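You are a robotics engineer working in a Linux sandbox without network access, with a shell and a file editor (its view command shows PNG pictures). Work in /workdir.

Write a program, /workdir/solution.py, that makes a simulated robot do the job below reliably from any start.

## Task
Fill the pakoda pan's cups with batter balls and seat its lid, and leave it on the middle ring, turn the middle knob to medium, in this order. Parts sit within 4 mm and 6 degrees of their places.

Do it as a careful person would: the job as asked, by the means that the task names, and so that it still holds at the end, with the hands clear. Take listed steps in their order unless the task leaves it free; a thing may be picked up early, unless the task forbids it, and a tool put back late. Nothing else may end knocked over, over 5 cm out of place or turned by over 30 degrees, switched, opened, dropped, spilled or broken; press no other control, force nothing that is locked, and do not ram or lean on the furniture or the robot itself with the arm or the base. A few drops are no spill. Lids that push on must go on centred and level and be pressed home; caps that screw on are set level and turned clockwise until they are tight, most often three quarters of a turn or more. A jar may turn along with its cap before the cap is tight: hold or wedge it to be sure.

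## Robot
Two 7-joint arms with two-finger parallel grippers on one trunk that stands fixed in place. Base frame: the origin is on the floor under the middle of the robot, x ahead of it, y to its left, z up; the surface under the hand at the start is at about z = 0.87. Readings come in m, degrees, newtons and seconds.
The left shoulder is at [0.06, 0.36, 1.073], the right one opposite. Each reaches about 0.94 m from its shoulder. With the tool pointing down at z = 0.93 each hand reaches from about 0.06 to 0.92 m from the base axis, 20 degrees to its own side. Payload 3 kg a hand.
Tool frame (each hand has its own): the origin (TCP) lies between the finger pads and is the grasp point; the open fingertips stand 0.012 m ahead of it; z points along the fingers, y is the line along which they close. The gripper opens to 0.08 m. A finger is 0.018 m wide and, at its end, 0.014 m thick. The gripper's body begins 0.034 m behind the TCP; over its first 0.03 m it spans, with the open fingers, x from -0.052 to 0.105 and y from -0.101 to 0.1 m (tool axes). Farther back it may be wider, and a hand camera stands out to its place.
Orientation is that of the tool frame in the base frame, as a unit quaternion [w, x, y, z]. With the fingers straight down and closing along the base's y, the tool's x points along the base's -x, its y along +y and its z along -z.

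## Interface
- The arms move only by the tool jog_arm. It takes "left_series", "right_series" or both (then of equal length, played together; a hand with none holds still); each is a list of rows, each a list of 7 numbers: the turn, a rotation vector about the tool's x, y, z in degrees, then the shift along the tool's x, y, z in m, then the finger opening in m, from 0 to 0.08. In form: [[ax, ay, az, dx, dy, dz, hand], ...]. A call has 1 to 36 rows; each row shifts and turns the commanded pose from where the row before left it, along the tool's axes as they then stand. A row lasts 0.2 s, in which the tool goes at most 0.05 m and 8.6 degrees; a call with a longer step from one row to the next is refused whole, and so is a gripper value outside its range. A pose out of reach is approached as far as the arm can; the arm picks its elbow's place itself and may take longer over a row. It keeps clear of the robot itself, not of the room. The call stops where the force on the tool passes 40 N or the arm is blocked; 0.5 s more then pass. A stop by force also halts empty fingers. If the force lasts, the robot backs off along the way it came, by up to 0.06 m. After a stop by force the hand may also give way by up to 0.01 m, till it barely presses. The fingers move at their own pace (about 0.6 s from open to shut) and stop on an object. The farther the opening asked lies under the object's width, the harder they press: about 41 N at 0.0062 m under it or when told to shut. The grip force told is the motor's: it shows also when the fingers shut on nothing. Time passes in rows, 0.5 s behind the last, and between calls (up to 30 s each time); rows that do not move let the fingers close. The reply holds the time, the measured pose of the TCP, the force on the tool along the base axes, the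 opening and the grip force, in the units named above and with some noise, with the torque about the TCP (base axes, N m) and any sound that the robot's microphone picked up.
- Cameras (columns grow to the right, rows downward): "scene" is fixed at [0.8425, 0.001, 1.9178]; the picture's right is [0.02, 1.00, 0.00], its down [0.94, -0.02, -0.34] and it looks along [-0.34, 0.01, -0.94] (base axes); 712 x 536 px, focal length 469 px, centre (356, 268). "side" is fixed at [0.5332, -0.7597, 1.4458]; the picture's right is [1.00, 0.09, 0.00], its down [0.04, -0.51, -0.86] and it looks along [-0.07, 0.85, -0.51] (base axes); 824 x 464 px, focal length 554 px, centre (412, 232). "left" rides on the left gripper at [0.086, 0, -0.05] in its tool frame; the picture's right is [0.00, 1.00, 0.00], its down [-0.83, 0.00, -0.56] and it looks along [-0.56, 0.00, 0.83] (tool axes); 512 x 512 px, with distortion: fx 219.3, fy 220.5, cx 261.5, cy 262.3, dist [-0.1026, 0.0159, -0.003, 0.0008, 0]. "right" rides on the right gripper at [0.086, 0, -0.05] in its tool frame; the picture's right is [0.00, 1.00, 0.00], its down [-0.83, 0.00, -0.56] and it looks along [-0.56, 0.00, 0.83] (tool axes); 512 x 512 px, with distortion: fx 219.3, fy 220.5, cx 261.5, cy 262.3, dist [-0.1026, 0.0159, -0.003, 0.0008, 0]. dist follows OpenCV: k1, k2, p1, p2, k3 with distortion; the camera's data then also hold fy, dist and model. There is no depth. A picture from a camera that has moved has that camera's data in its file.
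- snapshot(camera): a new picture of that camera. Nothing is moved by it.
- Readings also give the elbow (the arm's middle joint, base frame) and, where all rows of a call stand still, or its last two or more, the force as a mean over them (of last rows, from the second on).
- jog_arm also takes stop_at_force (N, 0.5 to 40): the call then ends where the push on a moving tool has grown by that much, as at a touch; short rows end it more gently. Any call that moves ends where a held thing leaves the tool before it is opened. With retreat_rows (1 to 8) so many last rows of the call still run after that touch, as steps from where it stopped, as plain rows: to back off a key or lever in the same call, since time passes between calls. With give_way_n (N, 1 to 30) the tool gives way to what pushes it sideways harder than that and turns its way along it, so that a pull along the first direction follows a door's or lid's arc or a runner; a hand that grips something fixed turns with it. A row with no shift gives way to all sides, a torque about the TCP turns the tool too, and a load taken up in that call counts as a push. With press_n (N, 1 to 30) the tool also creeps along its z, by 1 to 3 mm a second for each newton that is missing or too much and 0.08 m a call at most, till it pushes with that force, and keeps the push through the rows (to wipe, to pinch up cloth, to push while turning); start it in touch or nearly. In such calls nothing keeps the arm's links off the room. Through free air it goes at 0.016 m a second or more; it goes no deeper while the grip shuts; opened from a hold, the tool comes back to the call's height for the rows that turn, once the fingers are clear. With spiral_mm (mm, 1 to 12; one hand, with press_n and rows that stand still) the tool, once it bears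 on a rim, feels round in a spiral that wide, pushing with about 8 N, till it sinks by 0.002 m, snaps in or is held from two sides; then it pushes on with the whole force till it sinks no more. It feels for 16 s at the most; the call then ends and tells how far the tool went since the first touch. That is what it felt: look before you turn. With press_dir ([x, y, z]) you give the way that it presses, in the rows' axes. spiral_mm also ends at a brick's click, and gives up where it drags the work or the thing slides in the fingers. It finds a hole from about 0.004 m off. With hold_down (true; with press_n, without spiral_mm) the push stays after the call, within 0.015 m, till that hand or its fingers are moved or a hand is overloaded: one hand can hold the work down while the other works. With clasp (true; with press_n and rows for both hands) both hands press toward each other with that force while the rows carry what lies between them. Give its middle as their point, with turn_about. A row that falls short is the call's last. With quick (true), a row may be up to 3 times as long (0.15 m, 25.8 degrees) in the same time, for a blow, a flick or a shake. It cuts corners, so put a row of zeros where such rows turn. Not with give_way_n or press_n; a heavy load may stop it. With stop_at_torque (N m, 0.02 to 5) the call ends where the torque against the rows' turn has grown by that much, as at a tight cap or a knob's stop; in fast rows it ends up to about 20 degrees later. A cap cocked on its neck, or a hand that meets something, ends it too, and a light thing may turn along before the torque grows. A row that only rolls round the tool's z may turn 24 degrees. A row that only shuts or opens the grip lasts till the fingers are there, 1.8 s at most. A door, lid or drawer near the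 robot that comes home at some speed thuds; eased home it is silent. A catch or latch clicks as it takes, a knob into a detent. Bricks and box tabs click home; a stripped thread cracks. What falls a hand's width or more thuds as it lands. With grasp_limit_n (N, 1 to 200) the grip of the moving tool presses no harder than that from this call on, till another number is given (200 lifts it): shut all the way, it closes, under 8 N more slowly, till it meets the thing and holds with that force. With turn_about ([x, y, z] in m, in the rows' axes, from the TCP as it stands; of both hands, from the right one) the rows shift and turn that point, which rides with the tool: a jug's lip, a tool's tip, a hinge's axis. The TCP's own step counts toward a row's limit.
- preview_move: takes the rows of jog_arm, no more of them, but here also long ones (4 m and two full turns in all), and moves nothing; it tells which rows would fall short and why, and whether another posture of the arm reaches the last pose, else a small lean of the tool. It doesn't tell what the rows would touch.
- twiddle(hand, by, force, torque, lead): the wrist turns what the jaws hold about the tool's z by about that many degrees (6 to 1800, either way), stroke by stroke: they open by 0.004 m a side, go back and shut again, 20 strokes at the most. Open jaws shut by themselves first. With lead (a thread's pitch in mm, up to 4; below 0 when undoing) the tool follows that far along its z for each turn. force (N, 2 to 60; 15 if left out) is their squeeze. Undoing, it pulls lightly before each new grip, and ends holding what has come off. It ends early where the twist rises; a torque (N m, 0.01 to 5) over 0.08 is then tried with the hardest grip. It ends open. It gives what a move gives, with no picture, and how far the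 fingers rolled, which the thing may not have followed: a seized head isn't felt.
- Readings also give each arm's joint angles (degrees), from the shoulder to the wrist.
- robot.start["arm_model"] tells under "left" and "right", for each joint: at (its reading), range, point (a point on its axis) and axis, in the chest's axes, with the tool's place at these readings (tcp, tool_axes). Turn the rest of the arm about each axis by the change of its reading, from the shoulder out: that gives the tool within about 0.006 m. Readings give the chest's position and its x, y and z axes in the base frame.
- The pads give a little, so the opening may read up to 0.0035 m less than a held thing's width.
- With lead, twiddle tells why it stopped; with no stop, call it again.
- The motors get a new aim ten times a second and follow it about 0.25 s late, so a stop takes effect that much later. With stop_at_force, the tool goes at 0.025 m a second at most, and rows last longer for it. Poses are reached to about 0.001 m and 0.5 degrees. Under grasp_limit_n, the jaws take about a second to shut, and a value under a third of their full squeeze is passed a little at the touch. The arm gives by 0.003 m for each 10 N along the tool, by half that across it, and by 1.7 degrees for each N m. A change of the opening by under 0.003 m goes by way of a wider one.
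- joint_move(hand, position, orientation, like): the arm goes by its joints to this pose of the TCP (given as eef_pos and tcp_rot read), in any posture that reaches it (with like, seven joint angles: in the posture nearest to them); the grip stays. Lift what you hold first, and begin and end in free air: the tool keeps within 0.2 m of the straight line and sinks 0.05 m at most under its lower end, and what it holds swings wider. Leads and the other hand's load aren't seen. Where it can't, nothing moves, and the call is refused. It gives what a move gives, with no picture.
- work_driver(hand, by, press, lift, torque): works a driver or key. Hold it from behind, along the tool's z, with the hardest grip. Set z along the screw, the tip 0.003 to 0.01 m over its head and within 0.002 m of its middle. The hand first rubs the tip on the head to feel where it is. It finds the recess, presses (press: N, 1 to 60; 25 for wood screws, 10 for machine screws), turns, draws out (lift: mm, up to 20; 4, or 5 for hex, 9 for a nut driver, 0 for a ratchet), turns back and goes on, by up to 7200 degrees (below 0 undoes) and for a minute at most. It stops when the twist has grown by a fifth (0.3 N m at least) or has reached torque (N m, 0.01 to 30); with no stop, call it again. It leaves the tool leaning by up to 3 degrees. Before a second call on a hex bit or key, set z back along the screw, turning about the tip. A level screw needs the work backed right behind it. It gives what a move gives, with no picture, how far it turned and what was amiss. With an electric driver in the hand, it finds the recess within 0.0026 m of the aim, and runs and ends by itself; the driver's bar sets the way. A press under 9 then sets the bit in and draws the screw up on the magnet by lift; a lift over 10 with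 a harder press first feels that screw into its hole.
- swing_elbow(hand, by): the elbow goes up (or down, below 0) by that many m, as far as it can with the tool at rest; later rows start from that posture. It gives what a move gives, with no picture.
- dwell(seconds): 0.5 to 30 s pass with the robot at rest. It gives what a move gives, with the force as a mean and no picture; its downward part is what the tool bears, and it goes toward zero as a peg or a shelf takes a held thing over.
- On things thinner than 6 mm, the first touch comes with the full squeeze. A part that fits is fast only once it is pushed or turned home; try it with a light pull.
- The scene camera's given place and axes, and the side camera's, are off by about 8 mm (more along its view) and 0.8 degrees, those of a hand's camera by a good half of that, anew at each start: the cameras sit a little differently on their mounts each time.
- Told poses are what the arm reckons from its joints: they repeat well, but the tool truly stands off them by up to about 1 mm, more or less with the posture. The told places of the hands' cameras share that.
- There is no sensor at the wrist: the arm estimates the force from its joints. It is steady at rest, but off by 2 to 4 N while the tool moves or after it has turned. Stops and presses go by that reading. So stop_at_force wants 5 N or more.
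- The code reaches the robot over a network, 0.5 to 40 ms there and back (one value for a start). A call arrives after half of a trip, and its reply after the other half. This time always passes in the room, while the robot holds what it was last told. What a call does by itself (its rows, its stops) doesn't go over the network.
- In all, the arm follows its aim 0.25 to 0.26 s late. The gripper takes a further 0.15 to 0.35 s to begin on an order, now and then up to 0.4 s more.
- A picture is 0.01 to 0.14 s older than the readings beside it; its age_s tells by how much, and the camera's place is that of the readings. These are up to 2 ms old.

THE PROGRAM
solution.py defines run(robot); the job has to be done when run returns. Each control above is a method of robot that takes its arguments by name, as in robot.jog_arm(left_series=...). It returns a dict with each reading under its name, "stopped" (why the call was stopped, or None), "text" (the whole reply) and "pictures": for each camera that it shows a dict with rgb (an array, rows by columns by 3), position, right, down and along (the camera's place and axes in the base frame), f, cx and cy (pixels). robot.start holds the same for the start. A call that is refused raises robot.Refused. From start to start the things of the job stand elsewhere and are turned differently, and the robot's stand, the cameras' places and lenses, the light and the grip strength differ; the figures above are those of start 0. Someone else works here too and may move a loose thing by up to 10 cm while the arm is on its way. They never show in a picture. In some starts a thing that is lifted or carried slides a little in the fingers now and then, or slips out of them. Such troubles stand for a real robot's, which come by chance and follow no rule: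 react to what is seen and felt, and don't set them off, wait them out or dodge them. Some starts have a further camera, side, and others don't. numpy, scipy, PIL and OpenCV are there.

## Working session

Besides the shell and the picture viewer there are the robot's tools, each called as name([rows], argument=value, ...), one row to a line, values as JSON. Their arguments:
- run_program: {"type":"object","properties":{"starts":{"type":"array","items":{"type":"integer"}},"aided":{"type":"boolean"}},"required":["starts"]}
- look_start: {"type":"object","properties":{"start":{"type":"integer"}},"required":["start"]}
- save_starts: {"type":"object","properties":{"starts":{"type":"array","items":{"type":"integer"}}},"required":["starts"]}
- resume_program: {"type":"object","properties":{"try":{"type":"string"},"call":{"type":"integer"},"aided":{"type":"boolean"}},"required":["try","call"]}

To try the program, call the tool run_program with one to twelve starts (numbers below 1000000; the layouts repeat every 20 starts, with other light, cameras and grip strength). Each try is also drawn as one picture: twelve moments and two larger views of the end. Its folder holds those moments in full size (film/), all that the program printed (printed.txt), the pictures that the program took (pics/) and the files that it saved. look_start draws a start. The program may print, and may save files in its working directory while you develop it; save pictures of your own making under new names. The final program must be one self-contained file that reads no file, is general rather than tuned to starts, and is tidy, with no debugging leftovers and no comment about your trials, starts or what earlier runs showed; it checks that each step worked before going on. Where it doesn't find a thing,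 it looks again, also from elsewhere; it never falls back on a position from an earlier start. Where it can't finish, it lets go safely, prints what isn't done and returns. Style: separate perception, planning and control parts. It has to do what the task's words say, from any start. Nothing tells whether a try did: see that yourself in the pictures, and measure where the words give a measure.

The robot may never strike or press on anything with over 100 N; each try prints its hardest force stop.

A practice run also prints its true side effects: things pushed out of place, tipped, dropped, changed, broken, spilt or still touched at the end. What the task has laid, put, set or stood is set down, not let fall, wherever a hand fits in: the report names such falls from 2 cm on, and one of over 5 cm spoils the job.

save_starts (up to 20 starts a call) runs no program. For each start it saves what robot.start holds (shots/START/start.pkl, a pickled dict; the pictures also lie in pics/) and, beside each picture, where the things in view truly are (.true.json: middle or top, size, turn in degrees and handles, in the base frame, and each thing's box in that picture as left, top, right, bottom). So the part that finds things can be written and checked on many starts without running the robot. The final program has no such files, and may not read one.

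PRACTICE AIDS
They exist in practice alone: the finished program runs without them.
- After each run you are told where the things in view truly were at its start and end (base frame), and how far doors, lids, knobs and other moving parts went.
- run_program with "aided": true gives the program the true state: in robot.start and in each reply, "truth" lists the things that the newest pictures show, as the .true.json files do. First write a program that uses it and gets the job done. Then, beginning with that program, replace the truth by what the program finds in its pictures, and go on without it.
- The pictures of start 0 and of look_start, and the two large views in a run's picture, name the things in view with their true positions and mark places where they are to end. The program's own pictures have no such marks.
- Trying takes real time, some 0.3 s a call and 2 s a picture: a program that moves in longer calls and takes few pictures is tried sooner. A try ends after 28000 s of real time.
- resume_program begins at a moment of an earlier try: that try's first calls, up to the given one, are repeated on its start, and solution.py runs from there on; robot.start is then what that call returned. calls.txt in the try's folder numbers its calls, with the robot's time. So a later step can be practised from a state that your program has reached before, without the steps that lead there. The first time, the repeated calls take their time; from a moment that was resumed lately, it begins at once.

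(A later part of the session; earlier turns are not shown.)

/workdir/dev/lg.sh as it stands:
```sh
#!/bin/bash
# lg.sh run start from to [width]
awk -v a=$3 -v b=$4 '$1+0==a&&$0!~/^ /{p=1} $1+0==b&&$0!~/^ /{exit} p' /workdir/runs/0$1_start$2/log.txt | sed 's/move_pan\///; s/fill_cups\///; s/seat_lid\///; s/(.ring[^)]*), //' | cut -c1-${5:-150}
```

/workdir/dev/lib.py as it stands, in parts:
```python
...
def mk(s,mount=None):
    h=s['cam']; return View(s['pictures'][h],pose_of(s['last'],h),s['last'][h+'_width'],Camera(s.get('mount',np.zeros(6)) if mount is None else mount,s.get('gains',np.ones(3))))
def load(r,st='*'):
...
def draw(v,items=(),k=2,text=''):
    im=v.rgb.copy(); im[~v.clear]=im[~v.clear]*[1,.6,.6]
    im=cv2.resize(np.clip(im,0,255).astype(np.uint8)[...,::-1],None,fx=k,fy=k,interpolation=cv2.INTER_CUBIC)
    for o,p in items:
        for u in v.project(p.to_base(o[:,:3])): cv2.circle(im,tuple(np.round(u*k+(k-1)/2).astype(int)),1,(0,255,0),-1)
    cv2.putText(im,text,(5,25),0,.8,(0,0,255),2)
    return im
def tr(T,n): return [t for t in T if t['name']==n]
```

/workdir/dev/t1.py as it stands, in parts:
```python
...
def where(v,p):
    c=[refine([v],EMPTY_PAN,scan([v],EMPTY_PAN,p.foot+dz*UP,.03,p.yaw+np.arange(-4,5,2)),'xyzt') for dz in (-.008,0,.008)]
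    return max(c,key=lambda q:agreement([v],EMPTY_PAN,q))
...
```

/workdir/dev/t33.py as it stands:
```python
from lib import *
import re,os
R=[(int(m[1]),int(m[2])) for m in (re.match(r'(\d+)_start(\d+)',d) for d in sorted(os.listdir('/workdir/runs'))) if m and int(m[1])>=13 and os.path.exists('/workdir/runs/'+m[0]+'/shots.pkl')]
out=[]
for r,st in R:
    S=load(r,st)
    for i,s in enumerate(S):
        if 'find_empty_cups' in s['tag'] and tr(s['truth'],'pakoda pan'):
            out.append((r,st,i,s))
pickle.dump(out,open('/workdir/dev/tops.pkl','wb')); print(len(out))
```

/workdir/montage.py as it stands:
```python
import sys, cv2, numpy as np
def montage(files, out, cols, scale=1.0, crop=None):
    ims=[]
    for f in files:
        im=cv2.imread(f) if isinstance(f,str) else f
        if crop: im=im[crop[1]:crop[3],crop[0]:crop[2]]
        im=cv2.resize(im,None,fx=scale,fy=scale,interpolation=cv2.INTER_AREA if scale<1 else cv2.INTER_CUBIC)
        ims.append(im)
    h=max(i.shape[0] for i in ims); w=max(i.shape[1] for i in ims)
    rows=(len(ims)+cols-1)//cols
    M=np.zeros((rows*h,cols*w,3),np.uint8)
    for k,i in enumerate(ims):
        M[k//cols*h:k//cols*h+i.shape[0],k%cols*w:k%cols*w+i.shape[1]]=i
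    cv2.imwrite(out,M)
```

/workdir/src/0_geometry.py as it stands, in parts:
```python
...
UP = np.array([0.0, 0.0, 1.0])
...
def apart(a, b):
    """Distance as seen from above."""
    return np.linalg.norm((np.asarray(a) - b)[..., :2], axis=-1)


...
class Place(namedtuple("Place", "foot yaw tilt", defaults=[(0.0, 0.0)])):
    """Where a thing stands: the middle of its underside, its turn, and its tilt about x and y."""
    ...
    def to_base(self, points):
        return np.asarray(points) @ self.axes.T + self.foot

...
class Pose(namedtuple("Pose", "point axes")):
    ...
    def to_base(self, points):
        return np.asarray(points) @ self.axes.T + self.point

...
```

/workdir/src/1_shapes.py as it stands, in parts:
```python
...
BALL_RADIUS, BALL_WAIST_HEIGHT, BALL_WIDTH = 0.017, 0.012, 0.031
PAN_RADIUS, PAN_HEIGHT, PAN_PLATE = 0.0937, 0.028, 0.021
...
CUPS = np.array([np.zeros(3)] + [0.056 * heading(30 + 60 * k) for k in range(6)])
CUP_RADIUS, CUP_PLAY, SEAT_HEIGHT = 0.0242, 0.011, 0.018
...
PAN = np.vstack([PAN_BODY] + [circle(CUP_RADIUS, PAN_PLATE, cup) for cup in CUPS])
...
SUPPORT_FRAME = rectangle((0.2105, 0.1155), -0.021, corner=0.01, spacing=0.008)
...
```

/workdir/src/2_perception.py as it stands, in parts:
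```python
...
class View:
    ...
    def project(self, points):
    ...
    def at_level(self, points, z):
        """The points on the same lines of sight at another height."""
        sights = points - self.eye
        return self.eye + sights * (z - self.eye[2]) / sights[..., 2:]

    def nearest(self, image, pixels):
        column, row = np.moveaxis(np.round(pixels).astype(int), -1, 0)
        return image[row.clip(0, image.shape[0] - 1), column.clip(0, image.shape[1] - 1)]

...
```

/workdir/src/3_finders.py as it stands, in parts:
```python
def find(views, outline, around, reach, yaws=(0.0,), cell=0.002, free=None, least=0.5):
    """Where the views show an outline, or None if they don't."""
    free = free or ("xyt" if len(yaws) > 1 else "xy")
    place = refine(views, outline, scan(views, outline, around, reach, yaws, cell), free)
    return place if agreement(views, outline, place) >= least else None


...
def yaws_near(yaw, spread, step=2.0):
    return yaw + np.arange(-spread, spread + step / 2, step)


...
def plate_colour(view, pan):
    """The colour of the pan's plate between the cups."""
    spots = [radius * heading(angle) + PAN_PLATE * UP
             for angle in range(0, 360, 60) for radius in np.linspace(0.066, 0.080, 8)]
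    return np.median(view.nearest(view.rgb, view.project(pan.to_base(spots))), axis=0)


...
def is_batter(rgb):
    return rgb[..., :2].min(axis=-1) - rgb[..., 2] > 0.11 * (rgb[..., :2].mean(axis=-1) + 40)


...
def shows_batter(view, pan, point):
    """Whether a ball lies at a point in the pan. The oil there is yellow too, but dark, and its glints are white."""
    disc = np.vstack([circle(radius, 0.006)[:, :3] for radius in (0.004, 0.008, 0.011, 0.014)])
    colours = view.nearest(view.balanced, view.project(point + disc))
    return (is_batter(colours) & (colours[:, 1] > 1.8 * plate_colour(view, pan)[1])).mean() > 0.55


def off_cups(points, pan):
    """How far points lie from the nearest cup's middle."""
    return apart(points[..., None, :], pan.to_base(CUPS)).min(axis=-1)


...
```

```bash
cd /workdir/dev && cat > t37.py <<'E'
from lib import *
S=load(18,7); ring=np.array([0.8443,-0.0465,0.9154])
bars = SUPPORT_FRAME[SUPPORT_FRAME[:, 0] < -0.11]
ims=[draw(mk(S[i]),[(bars,Place(ring,0.))],k=2) for i in (44,46)]
cv2.imwrite('/workdir/v/a.png',np.hstack(ims))
for i in (12,35,44,45,46,48,49,52): print(i,S[i]['tag'],S[i]['last']['right_joint angles'],S[i]['last']['right_elbow'])
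st=pickle.load(open('/workdir/shots/7/start.pkl','rb')); print([j['range'] for j in st['arm_model']['right']['joints']] if 'joints' in st['arm_model']['right'] else st['arm_model']['right'])
E
python3 t37.py
```

```text
12 fill_cups/look_into_pan/find_pan [6.4, 20.9, 38.3, 101.0, -2.5, 85.3, 26.0] [0.226, -0.2901, 1.3451]
35 fill_cups/look_into_pan/find_pan [54.5, 17.4, -16.2, 101.0, 12.5, 86.3, 14.7] [0.1779, -0.2351, 1.351]
44 move_pan/find_ring [44.2, 36.9, -31.1, 61.2, 17.9, 77.2, -12.3] [0.2661, -0.2192, 1.2829]
45 move_pan/find_pan [64.4, 18.5, -27.5, 101.0, 15.4, 87.1, 12.3] [0.1682, -0.223, 1.349]
46 move_pan/centre_pan/find_pan_on_hob [163.7, -65.0, -92.2, 59.3, -67.8, 90.9, -0.7] [0.3591, -0.361, 1.2038]
48 set_knob/find_knob [147.8, -58.4, -91.9, 68.0, -42.8, 118.7, 43.5] [0.3331, -0.434, 1.2359]
49 set_knob/find_knob [163.5, -58.1, -96.0, 54.4, -41.7, 121.7, 47.5] [0.3449, -0.3589, 1.233]
52 check_pan/centre_pan/find_pan_on_hob [163.7, -62.9, -89.9, 62.0, -69.5, 96.4, 21.0] [0.3531, -0.359, 1.2169]
{'at': [-0.96, -23.65, -2.81, 120.82, -1.2, 82.85, -3.39], 'range': [[-164.0, 164.0], [-99.0, 99.0], [-164.0, 164.0], [6.0, 174.0], [-164.0, 164.0], [-33.0, 179.0], [-209.0, 119.0]], 'point': [[0.06, -0.36, 0.0], [0.06, -0.36, 0.0], [-0.0667, -0.3579, 0.2895], [0.0087, -0.3632, 0.3225], [0.3992, -0.388, 0.3562], [0.3992, -0.388, 0.3562], [0.487, -0.3933, 0.2492]], 'axis': [[0.0, 0.0, 1.0], [0.0168, 0.9999, 0.0], [-0.401, 0.0067, 0.916], [0.0617, 0.9979, 0.0196], [0.9904, -0.0587, -0.1253], [0.0591, 0.9983, -0.0011], [-0.0009, -0.001, -1.0]], 'slides': [False, False, False, False, False, False, False], 'tcp': [0.4869, -0.3934, 0.1492], 'tool_axes': [[-1.0, -0.0001, 0.0009], [-0.0001, 1.0, -0.001], [-0.0009, -0.001, -1.0]]}
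```

View /workdir/v/a.png

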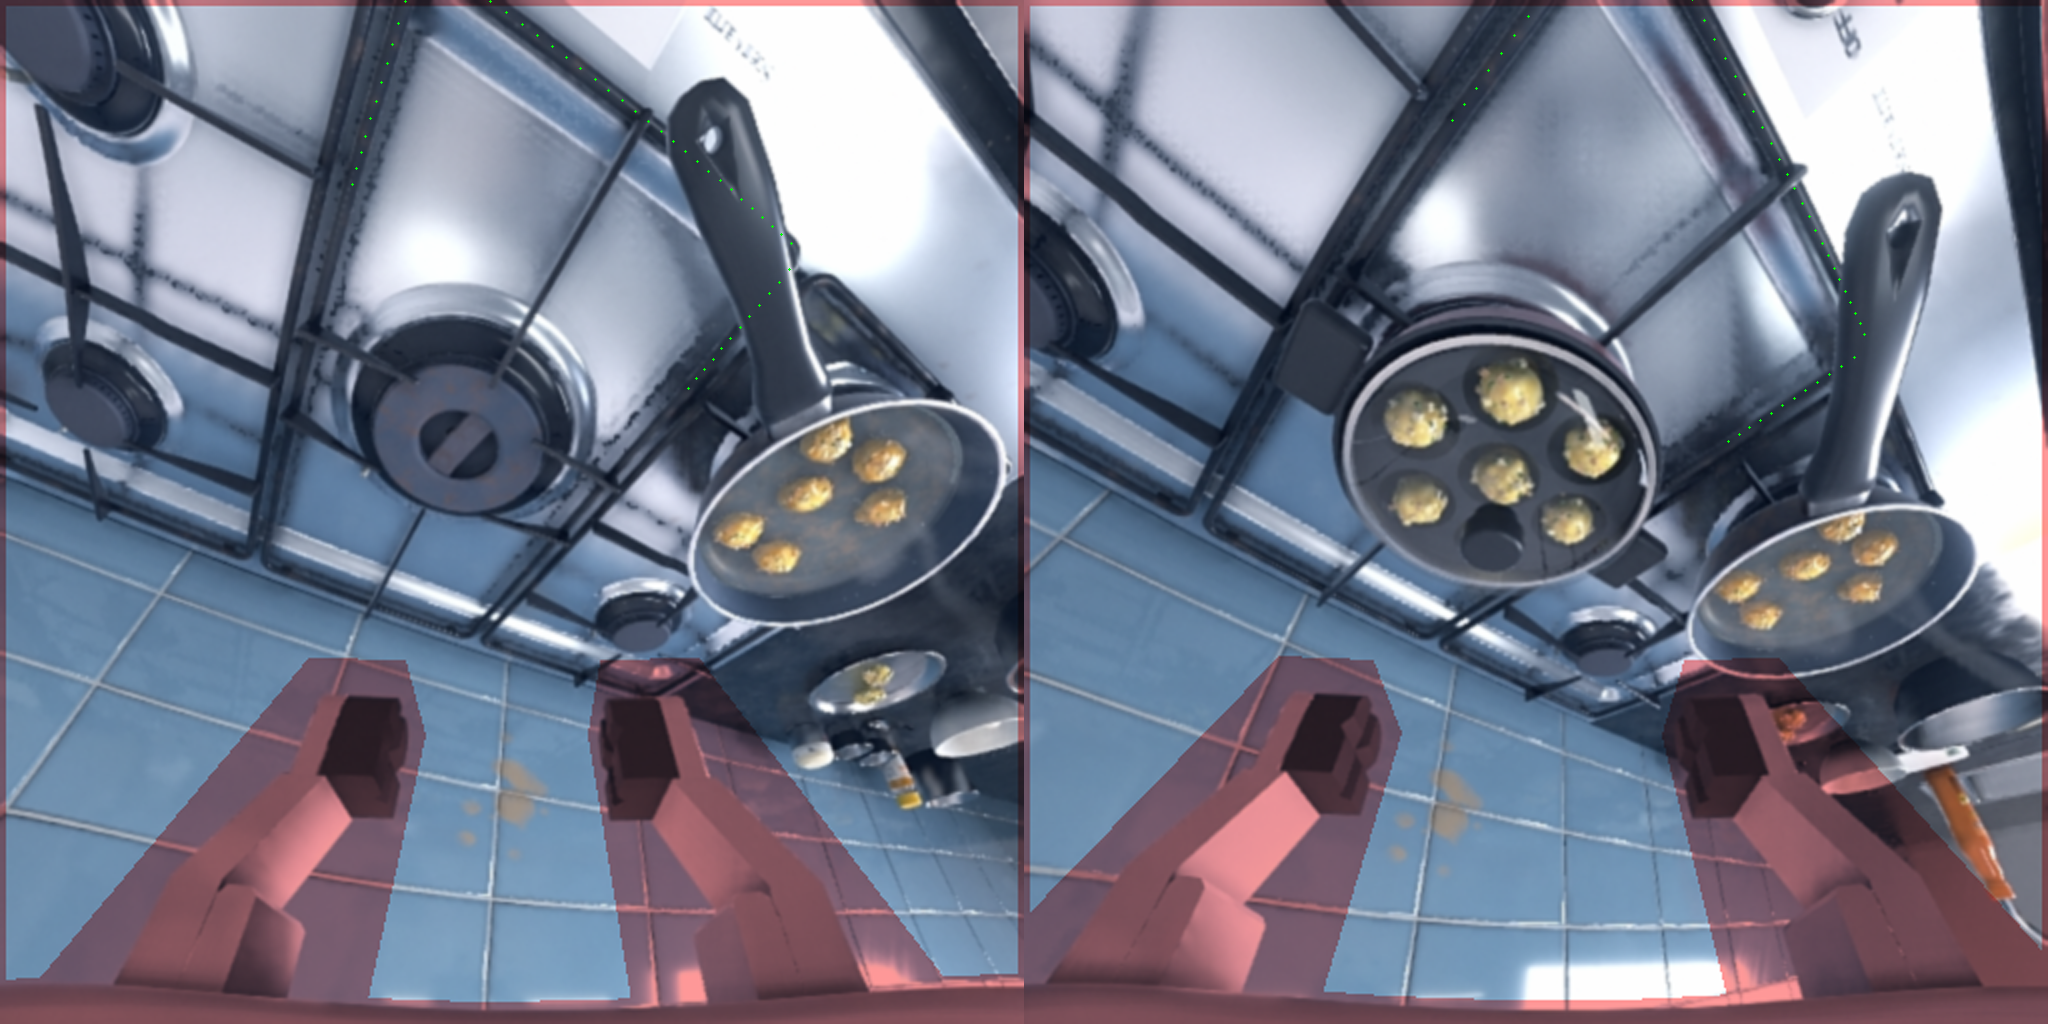

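```bash
cd /workdir/dev && cat > t38.py <<'E'
import pickle,re,os,sys,numpy as np
for d in sorted(os.listdir('/workdir/runs')):
    m=re.match(r'(\d+)_start(\d+)',d)
    if not m or int(m[1]) not in eval(sys.argv[1]): continue
    S=pickle.load(open('/workdir/runs/'+d+'/shots.pkl','rb'))
    def J(s,h): return '%4d %3d %4d'%tuple(s['last'][h+'_joint angles'][:3])
    a=[s for s in S if s['tag']=='move_pan/find_pan'][-1]; b=[s for s in S if 'find_pan_on_hob' in s['tag']][0]
    print(d[:3],d[9:],'R',J(a,'right'),'>',J(b,'right'),'L',J(a,'left'),'>',J(b,'left'),'max before',[int(max(abs(s['last'][h+'_joint angles'][0]) for s in S if s['n']<=a['n'])) for h in ('right','left')],open('/workdir/runs/'+d+'/log.txt').read().count('out of reach'))
E
python3 t38.py "(14,15,18)"
```

```text
014 10 R    3  50   67 >   -6  53   71 L  -16 -29   -7 >  -13 -29   -9 max before [121, 25] 0
014 11 R  -10  50   80 >   -4  57   80 L  -39 -32   14 >  -31 -31    8 max before [118, 39] 0
014 17 R    6  47   62 >    2  48   57 L  -20 -28   -4 >  -15 -29   -8 max before [126, 24] 0
014 4 R   20  32   27 >   23  37    5 L  -28 -31    5 >  -35 -32   10 max before [27, 28] 0
014 5 R   56  18  -16 >   54  41  -48 L  -21 -31    0 >  -24 -32    2 max before [56, 23] 0
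014 7 R   61  17  -24 >   58  46  -60 L  -20 -31    0 >  -24 -32    2 max before [61, 24] 0
014 8 R   34  43   31 >   27  38   16 L  -17 -22  -14 >   -6 -23  -24 max before [41, 26] 0
014 9 R   42  11    2 >   49  39  -38 L  -18 -31   -2 >  -11 -31   -7 max before [47, 32] 0
015 1 R    8  42   48 >    2  41   40 L  -27 -31    4 >  -33 -31    9 max before [48, 27] 0
015 12 R    8  36   44 >   14  38   21 L  -27 -31    4 >  -33 -31    9 max before [39, 27] 0
015 13 R    3  49   64 >   -4  51   67 L  -15 -30   -7 >  -10 -30  -11 max before [123, 25] 0
015 14 R   49  12  -12 >   51  42  -50 L  -30 -31    7 >  -40 -32   14 max before [49, 30] 0
015 16 R    9  55   70 >    3  56   71 L  -15 -25  -13 >   -3 -27  -22 max before [118, 29] 0
015 18 R    7  42   56 >    0  42   50 L  -17 -29   -5 >  -14 -30   -7 max before [90, 25] 0
015 19 R   27  44   29 >   22  36   12 L  -24 -28   -1 >  -22 -29   -3 max before [27, 24] 0
015 2 R    2  49   66 >   -5  51   68 L  -15 -29   -7 >  -12 -31   -9 max before [122, 26] 0
015 20 R    7  37   53 >   11  42   37 L  -20 -29   -4 >  -15 -29   -7 max before [109, 25] 0
015 31 R  -10  50   80 >   -4  56   79 L  -36 -32   11 >  -27 -31    4 max before [120, 36] 0
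018 0 R    7  37   53 >    9  44   43 L  -23 -28   -1 >  -28 -29    2 max before [110, 24] 0
018 1 R    2  49   61 >   -6  50   62 L  -27 -31    4 >  -37 -32   12 max before [126, 27] 0
018 11 R   -8  43   74 >   -1  47   62 L  -35 -31   10 >  -37 -31   12 max before [120, 35] 0
018 12 R   14  34   36 >   21  37   10 L  -25 -31    3 >  -38 -32   13 max before [29, 25] 0
018 16 R    9  57   72 >    2  57   74 L  -14 -25  -13 >  -10 -26  -17 max before [116, 29] 0
018 19 R   29  43   24 >   28  35    2 L  -27 -28    0 >  -34 -28    6 max before [31, 27] 0
018 4 R   15  33   34 >   23  37    6 L  -24 -31    2 >  -35 -31   11 max before [27, 24] 0
018 5 R   58  18  -19 >   60  48  -63 L  -21 -31    0 >  -38 -32   13 max before [58, 23] 0
018 7 R   64  18  -27 >  163 -65  -92 L  -20 -31    0 >  -36 -31   12 max before [64, 24] 6
018 9 R  -20  32   75 >   -4  47   62 L  -17 -31   -3 >  -17 -31   -2 max before [126, 32] 0
```

```bash
cd /workdir && for s in 1 7 11 19 9 12 4 0 5 16; do echo "== $s"; grep -h "balls_in_pan\|reseat_ball/take_ball/grip\|reseat_ball/place_ball/carry right\|FAULT" runs/018_start$s/log.txt | sed 's/fill_cups\/reseat_ball\///' | cut -c1-120; done
```

```text
== 1
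    balls_in_pan []
FAULT ('off', 2, (0.006, 0))
FAULT ('off', 7, (0, -0.006))
    balls_in_pan [4.0, 3.6, 3.4, 2.8, 1.1, 1.0, 0.0]
125 236.6 take_ball/grip right 1 [0.5115, 0.0359, 0.9101] F [-1.0, -1.8, 2.2] w 0.0272 8.6
126 237.6 place_ball/carry right 5 [0.5101, 0.0355, 0.9259] F [1.3, -0.7, 1.9] w 0.0173 0.1
    balls_in_pan [4.6, 3.4, 2.2, 2.1, 1.4, 1.1, 0.0]
131 248.8 take_ball/grip right 1 [0.5145, 0.0969, 0.9091] F [0.4, -0.5, 2.1] w 0.0274 7.9
132 249.8 place_ball/carry right 5 [0.5141, 0.097, 0.9261] F [-0.5, -1.5, 0.7] w 0.0186 0.0
    balls_in_pan [3.6, 3.4, 2.2, 2.1, 1.4, 1.1, 1.0]
== 7
    balls_in_pan []
FAULT ('off', 1, (0, 0.006))
FAULT ('off', 4, (-0.005, 0.004))
    balls_in_pan [6.8, 3.2, 2.5, 1.8, 1.0, 1.0, 0.5]
119 223.1 take_ball/grip right 1 [0.3602, 0.0287, 0.908] F [-0.1, -1.4, 0.8] w 0.03 8.8
120 225.4 place_ball/carry right 9 [0.4583, -0.0283, 0.9403] F [0.7, -1.1, -0.5] w 0.03 8.2
    balls_in_pan [3.2, 2.7, 2.5, 2.0, 1.1, 1.0, 0.5]
== 11
    balls_in_pan []
FAULT ('place_ball/carry', 6, 'r', 0.85)
    balls_in_pan [26.3, 3.2, 2.5, 2.5, 2.2, 2.1]
102 194.4 take_ball/grip right 1 [0.3173, 0.0766, 0.9177] F [0.9, 1.4, 0.1] w 0.0312 10.1
103 198.1 place_ball/carry right 16 [0.3437, 0.1311, 0.9406] F [-0.1, -2.3, -0.3] w 0.0312 10.1
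    balls_in_pan [4.5, 2.5, 2.2, 2.1, 2.0, 1.1]
113 217.2 take_ball/grip right 1 [0.3444, 0.0289, 0.9085] F [0.9, -0.7, -1.4] w 0.0296 8.4
114 219.5 place_ball/carry right 9 [0.3438, 0.1309, 0.9403] F [0.5, 0.4, -1.2] w 0.0296 8.3
    balls_in_pan [5.4, 2.5, 2.5, 2.2, 2.1, 2.0]
124 238.4 take_ball/grip right 1 [0.3438, 0.0303, 0.9081] F [0.6, -3.1, 0.8] w 0.0293 7.9
125 240.8 place_ball/carry right 9 [0.3438, 0.131, 0.9398] F [-1.1, -1.9, -1.0] w 0.0293 8.0
    balls_in_pan [3.6, 3.2, 2.5, 2.1, 2.0, 1.1]
    balls_in_pan [3.6, 2.7, 2.5, 2.2, 2.1, 2.1, 2.0]
== 19
    balls_in_pan []
FAULT ('place_ball', 5, 'r', 0.3)
    balls_in_pan [2.2, 2.1, 1.4]
    balls_in_pan [3.4, 2.8, 2.2, 2.1, 2.1, 1.5, 1.0]
== 9
    balls_in_pan []
    balls_in_pan [2.7, 2.1, 1.4, 1.1, 1.0, 0.5, 0.0]
FAULT ('carry_pan/lead_pan', 1, 'r', 0.75)
== 12
    balls_in_pan []
    balls_in_pan [0.0]
    balls_in_pan [1.8, 1.1, 1.0, 1.0, 0.5, 0.5, 0.0]
FAULT ('carry_pan/lead_pan', 2, 'r', 0.2)
== 4
    balls_in_pan []
    balls_in_pan [1.5, 1.4, 1.1, 1.1, 1.0, 1.0, 0.5]
FAULT ('put_lid/carry', 1, 'l', 0.6)
== 0
    balls_in_pan []
    balls_in_pan [2.5, 1.4, 1.1, 0.5, 0.5, 0.0, 0.0]
== 5
    balls_in_pan []
    balls_in_pan [2.7, 2.1, 2.1, 1.8, 1.0, 1.0, 0.0]
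FAULT ('carry_pan/lead_pan', 2, 'l', 0.5)
== 16
    balls_in_pan []
    balls_in_pan [2.1, 2.1, 1.4, 1.4, 1.4, 1.1, 1.1]
FAULT ('carry_pan/lead_pan', 1, 'l', 0.9)
```

```bash
cd /workdir && dev/lg.sh 18 9 153 165 170 | grep -v "left 1 \|right 1 "
```

```text
       [(' pan', [0.358, 0.014, 0.888], -89.0, 0), (' lid', [0.359, 0.014, 0.925], -89.0, 0)]
FAULT ('carry_pan/lead_pan', 1, 'r', 0.75)
154 293.4 carry_pan/lead_pan left 36 [0.5126, -0.0485, 0.9614] F [0.5, -0.2, -4.5] w 0.0521 30.1
154 293.4 carry_pan/lead_pan right 36 [0.5134, -0.2756, 0.9627] F [0.3, -0.5, 0.1] w 0.0 22.4
       [(' pan', [0.511, -0.156, 0.942], -91.0, 6), (' lid', [0.511, -0.162, 0.978], -92.0, 6)]
  !! 154 carry_pan/lead_pan {'stopped': 'self-made (right hand): the held thing left the tool'}
       [(' pan', [0.512, -0.156, 0.942], -91.0, 6), (' lid', [0.511, -0.162, 0.978], -92.0, 6)]
156 296.7 carry_pan/regain_handle right 6 [0.5116, -0.2728, 0.9924] F [0.4, 0.9, -0.6] w 0.0797 0.1
       [(' pan', [0.512, -0.156, 0.942], -91.0, 6), (' lid', [0.511, -0.162, 0.978], -92.0, 6)]
       [(' pan', [0.512, -0.156, 0.942], -91.0, 6), (' lid', [0.511, -0.162, 0.978], -92.0, 6)]
158 300.7 carry_pan/regain_handle/feel right 30 [0.5119, -0.2756, 0.9559] F [0.7, -2.3, 2.0] w 0.0098 0.1
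       [(' pan', [0.512, -0.156, 0.941], -91.0, 6), (' lid', [0.511, -0.162, 0.977], -92.0, 6)]
  !! 158 carry_pan/regain_handle/feel {'stopped': "stopped in row 10 (right hand): the force on the tool changed by as much as was asked; the commanded pose now lies on t
159 301.9 carry_pan/regain_handle right 3 [0.5118, -0.2743, 0.9615] F [0.2, -1.1, -1.0] w 0.0101 0.0
       [(' pan', [0.512, -0.156, 0.941], -91.0, 6), (' lid', [0.511, -0.162, 0.978], -92.0, 6)]
       [(' pan', [0.512, -0.156, 0.941], -91.0, 6), (' lid', [0.511, -0.162, 0.978], -92.0, 6)]
161 305.5 carry_pan/regain_handle/feel right 8 [0.5121, -0.2737, 0.935] F [1.3, -1.5, 1.9] w 0.0797 0.0
       [(' pan', [0.512, -0.156, 0.941], -91.0, 6), (' lid', [0.511, -0.162, 0.978], -92.0, 6)]
       [(' pan', [0.512, -0.156, 0.941], -91.0, 6), (' lid', [0.512, -0.162, 0.978], -91.0, 6)]
163 309.4 carry_pan/regain_handle right 8 [0.5124, -0.275, 0.9605] F [2.0, 1.1, -6.5] w 0.0521 29.5
       [(' pan', [0.512, -0.158, 0.954], -90.0, 0), (' lid', [0.513, -0.16, 0.99], -91.0, 0)]
164 316.8 carry_pan/lead_pan left 34 [0.7966, 0.1124, 0.9456] F [-0.3, 2.9, -4.1] w 0.0518 29.8
164 316.8 carry_pan/lead_pan right 34 [0.7954, -0.114, 0.9463] F [3.1, -5.6, -3.5] w 0.0518 29.9
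       [(' pan', [0.796, 0.004, 0.939], -90.0, 1), (' lid', [0.796, 0.002, 0.975], -91.0, 1)]
```

```bash
cd /workdir/dev && python3 - <<'E'
from lib import *
S=load(18,9)
for s in S:
    k=tr(s['truth'],'back right knob')
    if k: print(s['n'],k[0]['now'],end=' | ')
print()
for st,lo,hi in ((1,120,140),(11,98,135),(7,114,130)):
  for s in load(18,st):
    if lo<=s['n']<=hi:
        t=tr(s['truth'],'pakoda pan')
        if not t: continue
        t=t[0]; tp=Place(np.array(t['centre'])-0.014*UP,t['yaw']+90)
        print(st,s['n'],[(round(1000*float(off_cups(np.array(b['centre']),tp)),1),int(1000*(b['centre'][2]-.874)+.5),b['tilt']) for b in tr(s['truth'],'batter ball')])
E
```

```text
7 0.0 | 11 0.0 | 16 0.0 | 18 0.0 | 22 0.0 | 30 0.0 | 32 0.0 | 34 0.0 | 36 0.0 | 38 0.0 | 40 0.0 | 50 0.0 | 52 0.0 | 62 0.0 | 64 0.0 | 66 0.0 | 76 0.0 | 78 0.0 | 80 0.0 | 84 0.0 | 90 0.0 | 92 0.0 | 102 0.0 | 104 0.0 | 114 0.0 | 116 0.0 | 120 0.0 | 180 25.0 | 182 25.0 | 189 25.0 | 
1 122 [(1.0, 19, 0), (3.4, 20, 6), (1.1, 19, 0), (3.4, 19, 0), (3.6, 19, 0), (4.6, 19, 0), (2.0, 19, 0)]
1 128 [(1.0, 19, 0), (2.1, 19, 1), (1.1, 19, 0), (3.4, 19, 0), (3.6, 19, 0), (4.6, 19, 0), (2.0, 19, 0)]
1 134 [(1.0, 19, 0), (2.1, 19, 1), (1.1, 19, 0), (3.4, 19, 0), (3.6, 19, 0), (4.5, 19, 0), (2.0, 19, 0)]
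1 137 [(1.0, 19, 0), (2.1, 19, 1), (1.1, 19, 0), (3.4, 19, 0), (3.6, 19, 0), (4.5, 19, 0), (2.0, 19, 0)]
1 139 [(1.0, 19, 0), (2.1, 19, 1), (1.1, 19, 0), (3.4, 19, 0), (3.6, 19, 0), (4.5, 19, 0), (2.0, 19, 0)]
11 99 [(1.0, 19, 0), (2.7, 19, 0), (2.9, 19, 0), (23.2, 38, 56), (380.8, 10, 0), (1.0, 19, 0), (3.1, 19, 0)]
11 104 [(1.0, 19, 0), (2.7, 19, 0), (2.9, 19, 0), (4.5, 61, 53), (380.8, 10, 0), (1.0, 19, 0), (3.1, 19, 0)]
11 110 [(1.0, 19, 0), (2.7, 19, 0), (2.9, 19, 0), (4.5, 22, 45), (380.8, 10, 0), (1.0, 19, 0), (3.1, 19, 0)]
11 115 [(1.0, 19, 0), (2.7, 19, 0), (2.9, 19, 0), (6.0, 54, 44), (380.8, 10, 0), (1.0, 19, 0), (3.1, 19, 0)]
11 121 [(1.0, 19, 0), (2.7, 19, 0), (2.9, 19, 0), (5.8, 22, 26), (380.8, 10, 0), (1.0, 19, 0), (3.1, 19, 0)]
11 126 [(1.0, 19, 0), (2.7, 19, 0), (2.9, 19, 0), (7.1, 54, 28), (380.8, 10, 0), (1.0, 19, 0), (3.1, 19, 0)]
11 132 [(1.0, 19, 0), (2.7, 19, 0), (2.9, 19, 0), (5.6, 19, 0), (380.8, 10, 0), (1.0, 19, 0), (3.1, 19, 0)]
11 134 [(1.0, 19, 0), (2.7, 19, 0), (2.9, 19, 0), (5.6, 19, 0), (380.8, 10, 0), (1.0, 19, 0), (3.1, 19, 0)]
7 116 [(2.2, 19, 0), (1.5, 19, 0), (3.3, 19, 0), (2.0, 19, 0), (4.9, 21, 17), (3.5, 19, 0), (2.2, 19, 0)]
7 121 [(2.2, 19, 0), (1.5, 19, 0), (3.3, 19, 0), (2.0, 19, 0), (3.2, 53, 17), (3.5, 19, 0), (2.2, 19, 0)]
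7 127 [(2.2, 19, 0), (1.5, 19, 0), (3.3, 19, 0), (2.0, 19, 0), (0.9, 19, 0), (3.5, 19, 0), (2.2, 19, 0)]
7 130 [(2.2, 19, 0), (1.5, 19, 0), (3.3, 19, 0), (2.0, 19, 0), (0.9, 19, 0), (3.5, 19, 0), (2.2, 19, 0)]
```

```bash
cd /workdir && printf 'def run(robot):\n    pass\n' > solution.py
```

```text
(no output)
```

resume_program(try="018_start9", call=161)

```text
start 9: the program ran to its end; ended at 306 s after 0 calls; force stops 0; side effects: wj pan is still touched; picture: runs/019_start9/film.png
truly, at the start (base frame, m): middle ring top [0.794, 0.004, 0.916], turned -90.0 degrees; pakoda pan middle [0.356, 0.014, 0.888], turned -89.0 degrees; batter ball middle [0.325, -0.172, 0.888], turned -89.0 degrees; batter ball middle [0.444, -0.169, 0.888], turned 138.0 degrees; batter ball middle [0.292, -0.238, 0.888], turned 17.0 degrees; batter ball middle [0.354, -0.281, 0.888], turned -170.0 degrees; batter ball middle [0.289, -0.388, 0.884], turned -105.0 degrees; batter ball middle [0.402, -0.366, 0.884], turned -10.0 degrees; batter ball middle [0.455, -0.299, 0.888], turned -23.0 degrees; glass lid middle [0.351, 0.269, 0.904], turned -89.0 degrees; middle knob middle [0.538, -0.206, 0.904], turned to 0.0 degrees (shut 0.0, open 160.0); front right knob middle [0.538, -0.362, 0.904], turned to 0.0 degrees (shut 0.0, open 160.0); back right knob middle [0.538, -0.284, 0.904], turned to 0.0 degrees (shut 0.0, open 160.0); small burner cap middle [0.683, -0.258, 0.906], turned -90.0 degrees; back left knob middle [0.538, -0.128, 0.904], turned to 0.0 degrees (shut 0.0, open 160.0); small burner crown middle [0.683, -0.258, 0.895], turned -90.0 degrees
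truly, at the end (base frame, m): middle ring top [0.794, 0.004, 0.916], turned -90.0 degrees; pakoda pan middle [0.512, -0.156, 0.941], turned -91.0 degrees; batter ball middle [0.463, -0.129, 0.948], turned -132.0 degrees; batter ball middle [0.562, -0.129, 0.95], turned 162.0 degrees; batter ball middle [0.514, -0.158, 0.946], turned 26.0 degrees; batter ball middle [0.512, -0.102, 0.952], turned -100.0 degrees; batter ball middle [0.563, -0.184, 0.944], turned 95.0 degrees; batter ball middle [0.511, -0.215, 0.939], turned -10.0 degrees; batter ball middle [0.464, -0.186, 0.942], turned 8.0 degrees; glass lid middle [0.511, -0.162, 0.978], turned -92.0 degrees; middle knob middle [0.538, -0.206, 0.904], turned to 8.3 degrees (shut 0.0, open 160.0); back right knob middle [0.538, -0.284, 0.904], turned to 0.0 degrees (shut 0.0, open 160.0); front left knob middle [0.538, -0.05, 0.904], turned to 160.0 degrees (shut 0.0, open 160.0); front right knob middle [0.538, -0.362, 0.904], turned to 0.0 degrees (shut 0.0, open 160.0); back left knob middle [0.538, -0.128, 0.904], turned to 0.0 degrees (shut 0.0, open 160.0); small burner cap middle [0.683, -0.258, 0.906], turned -90.0 degrees
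truly, parts that move: middle knob turns from 0 (shut) to 160 (open) degrees: 0 at the start, 0 to 8.3 on the way, 8.3 at the end; front right knob turns from 0 (shut) to 160 (open) degrees: 0 at the start, 0 to 0 on the way, 0 at the end; back right knob turns from 0 (shut) to 160 (open) degrees: 0 at the start, 0 to 0 on the way, 0 at the end; back left knob turns from 0 (shut) to 160 (open) degrees: 0 at the start, 0 to 0 on the way, 0 at the end; front left knob turns from 0 (shut) to 160 (open) degrees: 160 at the start, 160 to 160 on the way, 160 at the end
```

```bash
cd /workdir/dev && python3 t33.py && cat > t35.py <<'E'
from lib import *
def balls_in_pan(view, pan, oilr=0.0155, lim=1.8, val=0.0, R=0.016):
    steps = np.arange(-100, 101) / 1000
    grid = np.dstack([*np.meshgrid(steps, steps), np.full((len(steps),) * 2, SEAT_HEIGHT)])
    spots = pan.to_base(grid)
    colours = view.nearest(view.balanced, view.project(spots))
    light=colours[..., 1] / plate_colour(view, pan)[1]
    batter = is_batter(colours) & (light>1) & (apart(grid, 0) < PAN_RADIUS)
    worth = np.where(ndimage.binary_fill_holes(batter), 1.0 + (off_cups(spots, pan) > CUP_RADIUS), -0.5)
    worth[(light<lim)&(worth>0)&(off_cups(view.at_level(spots,pan.foot[2]+0.0067),pan)<oilr)]=val
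    disc = apart(grid, 0)[80:-80, 80:-80] < R
    balls = []
    while (cover := cv2.filter2D(worth, -1, disc / disc.sum())).max() > 0.3:
        spot = spots[np.unravel_index(cover.argmax(), cover.shape)]
        worth[(worth > 0) & (apart(spots, spot) < BALL_RADIUS + 0.003)] = 0
        if shows_batter(view, pan, spot):
            height = SEAT_HEIGHT if off_cups(spot, pan) < CUP_PLAY else PAN_PLATE + BALL_WAIST_HEIGHT
            balls.append((view.at_level(spot, pan.foot[2] + height),cover.max()))
    return balls,cover.max()
D=[]
for r,st,i,s in pickle.load(open('tops.pkl','rb')):
    v=mk(s); t=tr(s['truth'],'pakoda pan')[0]; tp=Place(np.array(t['centre'])-0.014*UP,t['yaw']+90)
    pan=find([v],PAN,tp.foot,0.006,yaws_near(tp.yaw,4),least=0.6)
    if pan and (r,st,i)!=(17,10,21): D.append((r,st,i,s,v,tp,pan))
for kw in eval(sys.argv[1]):
  A=[];rest=[];big=[]
  for r,st,i,s,v,tp,pan in D:
    seats=pan.to_base(CUPS); ts=Place(tp.foot,pan.yaw).to_base(CUPS)
    B=np.array([b['centre'] for b in tr(s['truth'],'batter ball')]).reshape(-1,3); B=B[apart(B,tp.foot)<0.09]
    F,m=balls_in_pan(v,pan,**kw); rest.append(m)
    if len(F)!=len(B): print('count',r,st,i,len(F),len(B))
    for f,m in F[:len(B)]:
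        b=B[apart(B,f).argmin()]; c=apart(seats,f).argmin()
        e,tt=(f-seats[c])[:2]*1000,(b-ts[c])[:2]*1000
        A.append([*(e-tt),np.hypot(*e),np.hypot(*tt),m])
        if max(A[-1][2:4])>3.7: big.append('%.1f/%.1f'%tuple(A[-1][2:4]))
  A=np.array(A); N=A[A[:,3]<7]; print(kw,len(A),N.mean(0)[:2],N.std(0)[:2],np.sort(A[:,4])[:3],np.sort(rest)[-2:],'\n   ',*big)
E
sed -i "s/if 'find_empty_cups' in s\['tag'\]/if ('find_empty_cups' in s['tag'] or 'look_into' in s['tag'])/" t33.py; python3 t33.py; python3 t35.py "[dict(oilr=0),dict(),dict(val=-.3),dict(oilr=.014,val=-.5,lim=1.5),dict(val=.3),dict(R=.0168,lim=1.6)]"
```

```text
61
90
{'oilr': 0} 330 [-0.1097  0.6488] [0.9966 0.941 ] [0.5801 0.5889 0.6576] [0.2963 0.2982] 
    5.0/5.0 4.0/3.1 3.9/2.3 4.0/2.4 4.9/2.4 4.6/6.4 4.6/6.4 36.0/36.7 35.8/36.4 22.8/23.7 19.2/20.0 6.0/4.3 5.8/5.8 3.6/4.7 4.0/3.6 3.6/4.7 4.9/4.7 26.3/23.2 4.5/4.4 5.4/5.7 4.5/5.6 4.5/5.6 3.9/2.3 6.0/4.9 2.7/4.0
{} 330 [-0.1609  0.9651] [1.1639 1.0961] [0.5681 0.5712 0.5864] [0.005  0.0132] 
    5.0/5.0 4.6/1.9 5.0/3.1 3.9/2.2 3.9/2.0 4.5/1.1 4.1/1.1 4.0/1.3 4.6/2.3 5.2/1.9 4.9/2.4 5.0/1.9 4.9/2.4 5.5/6.4 5.6/6.4 4.3/1.9 36.0/36.7 36.1/36.4 22.8/23.7 19.2/20.0 6.0/4.3 5.8/5.8 4.0/3.6 5.9/4.7 4.7/3.6 4.9/4.7 4.7/3.6 4.9/4.7 4.7/3.6 26.3/23.2 5.4/4.4 5.4/5.7 4.5/5.6 4.2/5.6 4.3/1.2 4.3/1.3 4.6/2.3 4.0/1.1 4.1/2.2 7.4/4.9 4.1/2.2 3.5/4.0
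{'val': -0.3} 330 [-0.206   1.0758] [1.2222 1.1885] [0.5446 0.5686 0.5806] [0.005  0.0132] 
    6.0/5.0 4.6/1.9 5.0/3.1 3.9/2.2 3.9/2.0 4.5/1.1 4.0/1.7 4.1/1.1 4.5/1.1 4.0/1.3 4.6/2.3 5.2/1.9 5.9/2.4 4.6/3.7 5.0/1.9 4.9/2.4 5.5/6.4 5.6/6.4 4.3/1.9 4.0/2.2 36.0/36.7 35.8/36.4 22.8/23.7 19.2/20.0 6.1/4.3 5.8/5.8 4.0/3.6 5.9/4.7 4.7/3.6 5.9/4.7 4.7/3.6 4.9/4.7 4.7/3.6 26.3/23.2 3.9/1.0 5.4/4.4 5.4/5.7 3.9/1.0 5.0/5.6 3.9/1.0 4.2/5.6 3.9/1.0 4.3/1.2 4.3/1.3 4.6/2.3 4.0/1.1 4.1/2.2 8.2/4.9 4.1/2.2 3.5/4.0
{'oilr': 0.014, 'val': -0.5, 'lim': 1.5} 330 [-0.1158  0.8213] [1.1016 0.9967] [0.5801 0.5889 0.6387] [0.005  0.0145] 
    5.0/5.0 4.6/1.9 5.0/3.1 4.6/2.3 4.9/2.4 4.3/1.9 4.9/2.4 4.0/1.9 5.6/6.4 5.6/6.4 36.0/36.7 36.1/36.4 22.8/23.7 19.2/20.0 6.0/4.3 5.8/5.8 4.9/4.7 4.0/3.6 4.9/4.7 4.9/4.7 26.3/23.2 3.9/1.0 4.5/4.4 5.4/5.7 4.5/5.6 4.2/5.6 3.9/2.3 6.8/4.9 3.5/4.0
{'val': 0.3} 330 [-0.1428  0.8424] [1.1175 1.0324] [0.5739 0.5871 0.5916] [0.073 0.074] 
    5.0/5.0 4.6/1.9 5.0/3.1 4.5/1.1 4.6/2.3 4.3/1.9 4.9/2.4 5.0/1.9 4.9/2.4 5.6/6.4 5.6/6.4 36.0/36.7 35.8/36.4 22.8/23.7 19.2/20.0 6.0/4.3 5.8/5.8 4.0/3.6 4.9/4.7 4.9/4.7 4.9/4.7 3.9/3.6 26.1/23.2 5.4/4.4 5.4/5.7 4.5/5.6 4.2/5.6 4.6/2.3 7.4/4.9 3.5/4.0
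{'R': 0.0168, 'lim': 1.6} 330 [-0.1732  0.7833] [0.9732 0.8669] [0.4864 0.5085 0.5989] [-0.      0.0051] 
    5.0/5.0 4.0/3.1 3.9/2.0 3.9/2.3 4.9/2.4 4.0/1.9 4.0/1.9 4.9/2.4 5.5/6.4 4.6/6.4 36.0/36.7 35.8/36.4 21.6/23.7 18.3/20.0 6.0/4.3 5.0/5.8 4.6/4.7 4.3/3.6 4.6/4.7 4.6/4.7 25.4/23.2 5.1/4.4 5.4/5.7 4.2/5.6 4.2/5.6 3.9/2.3 6.8/4.9 3.6/4.0
```

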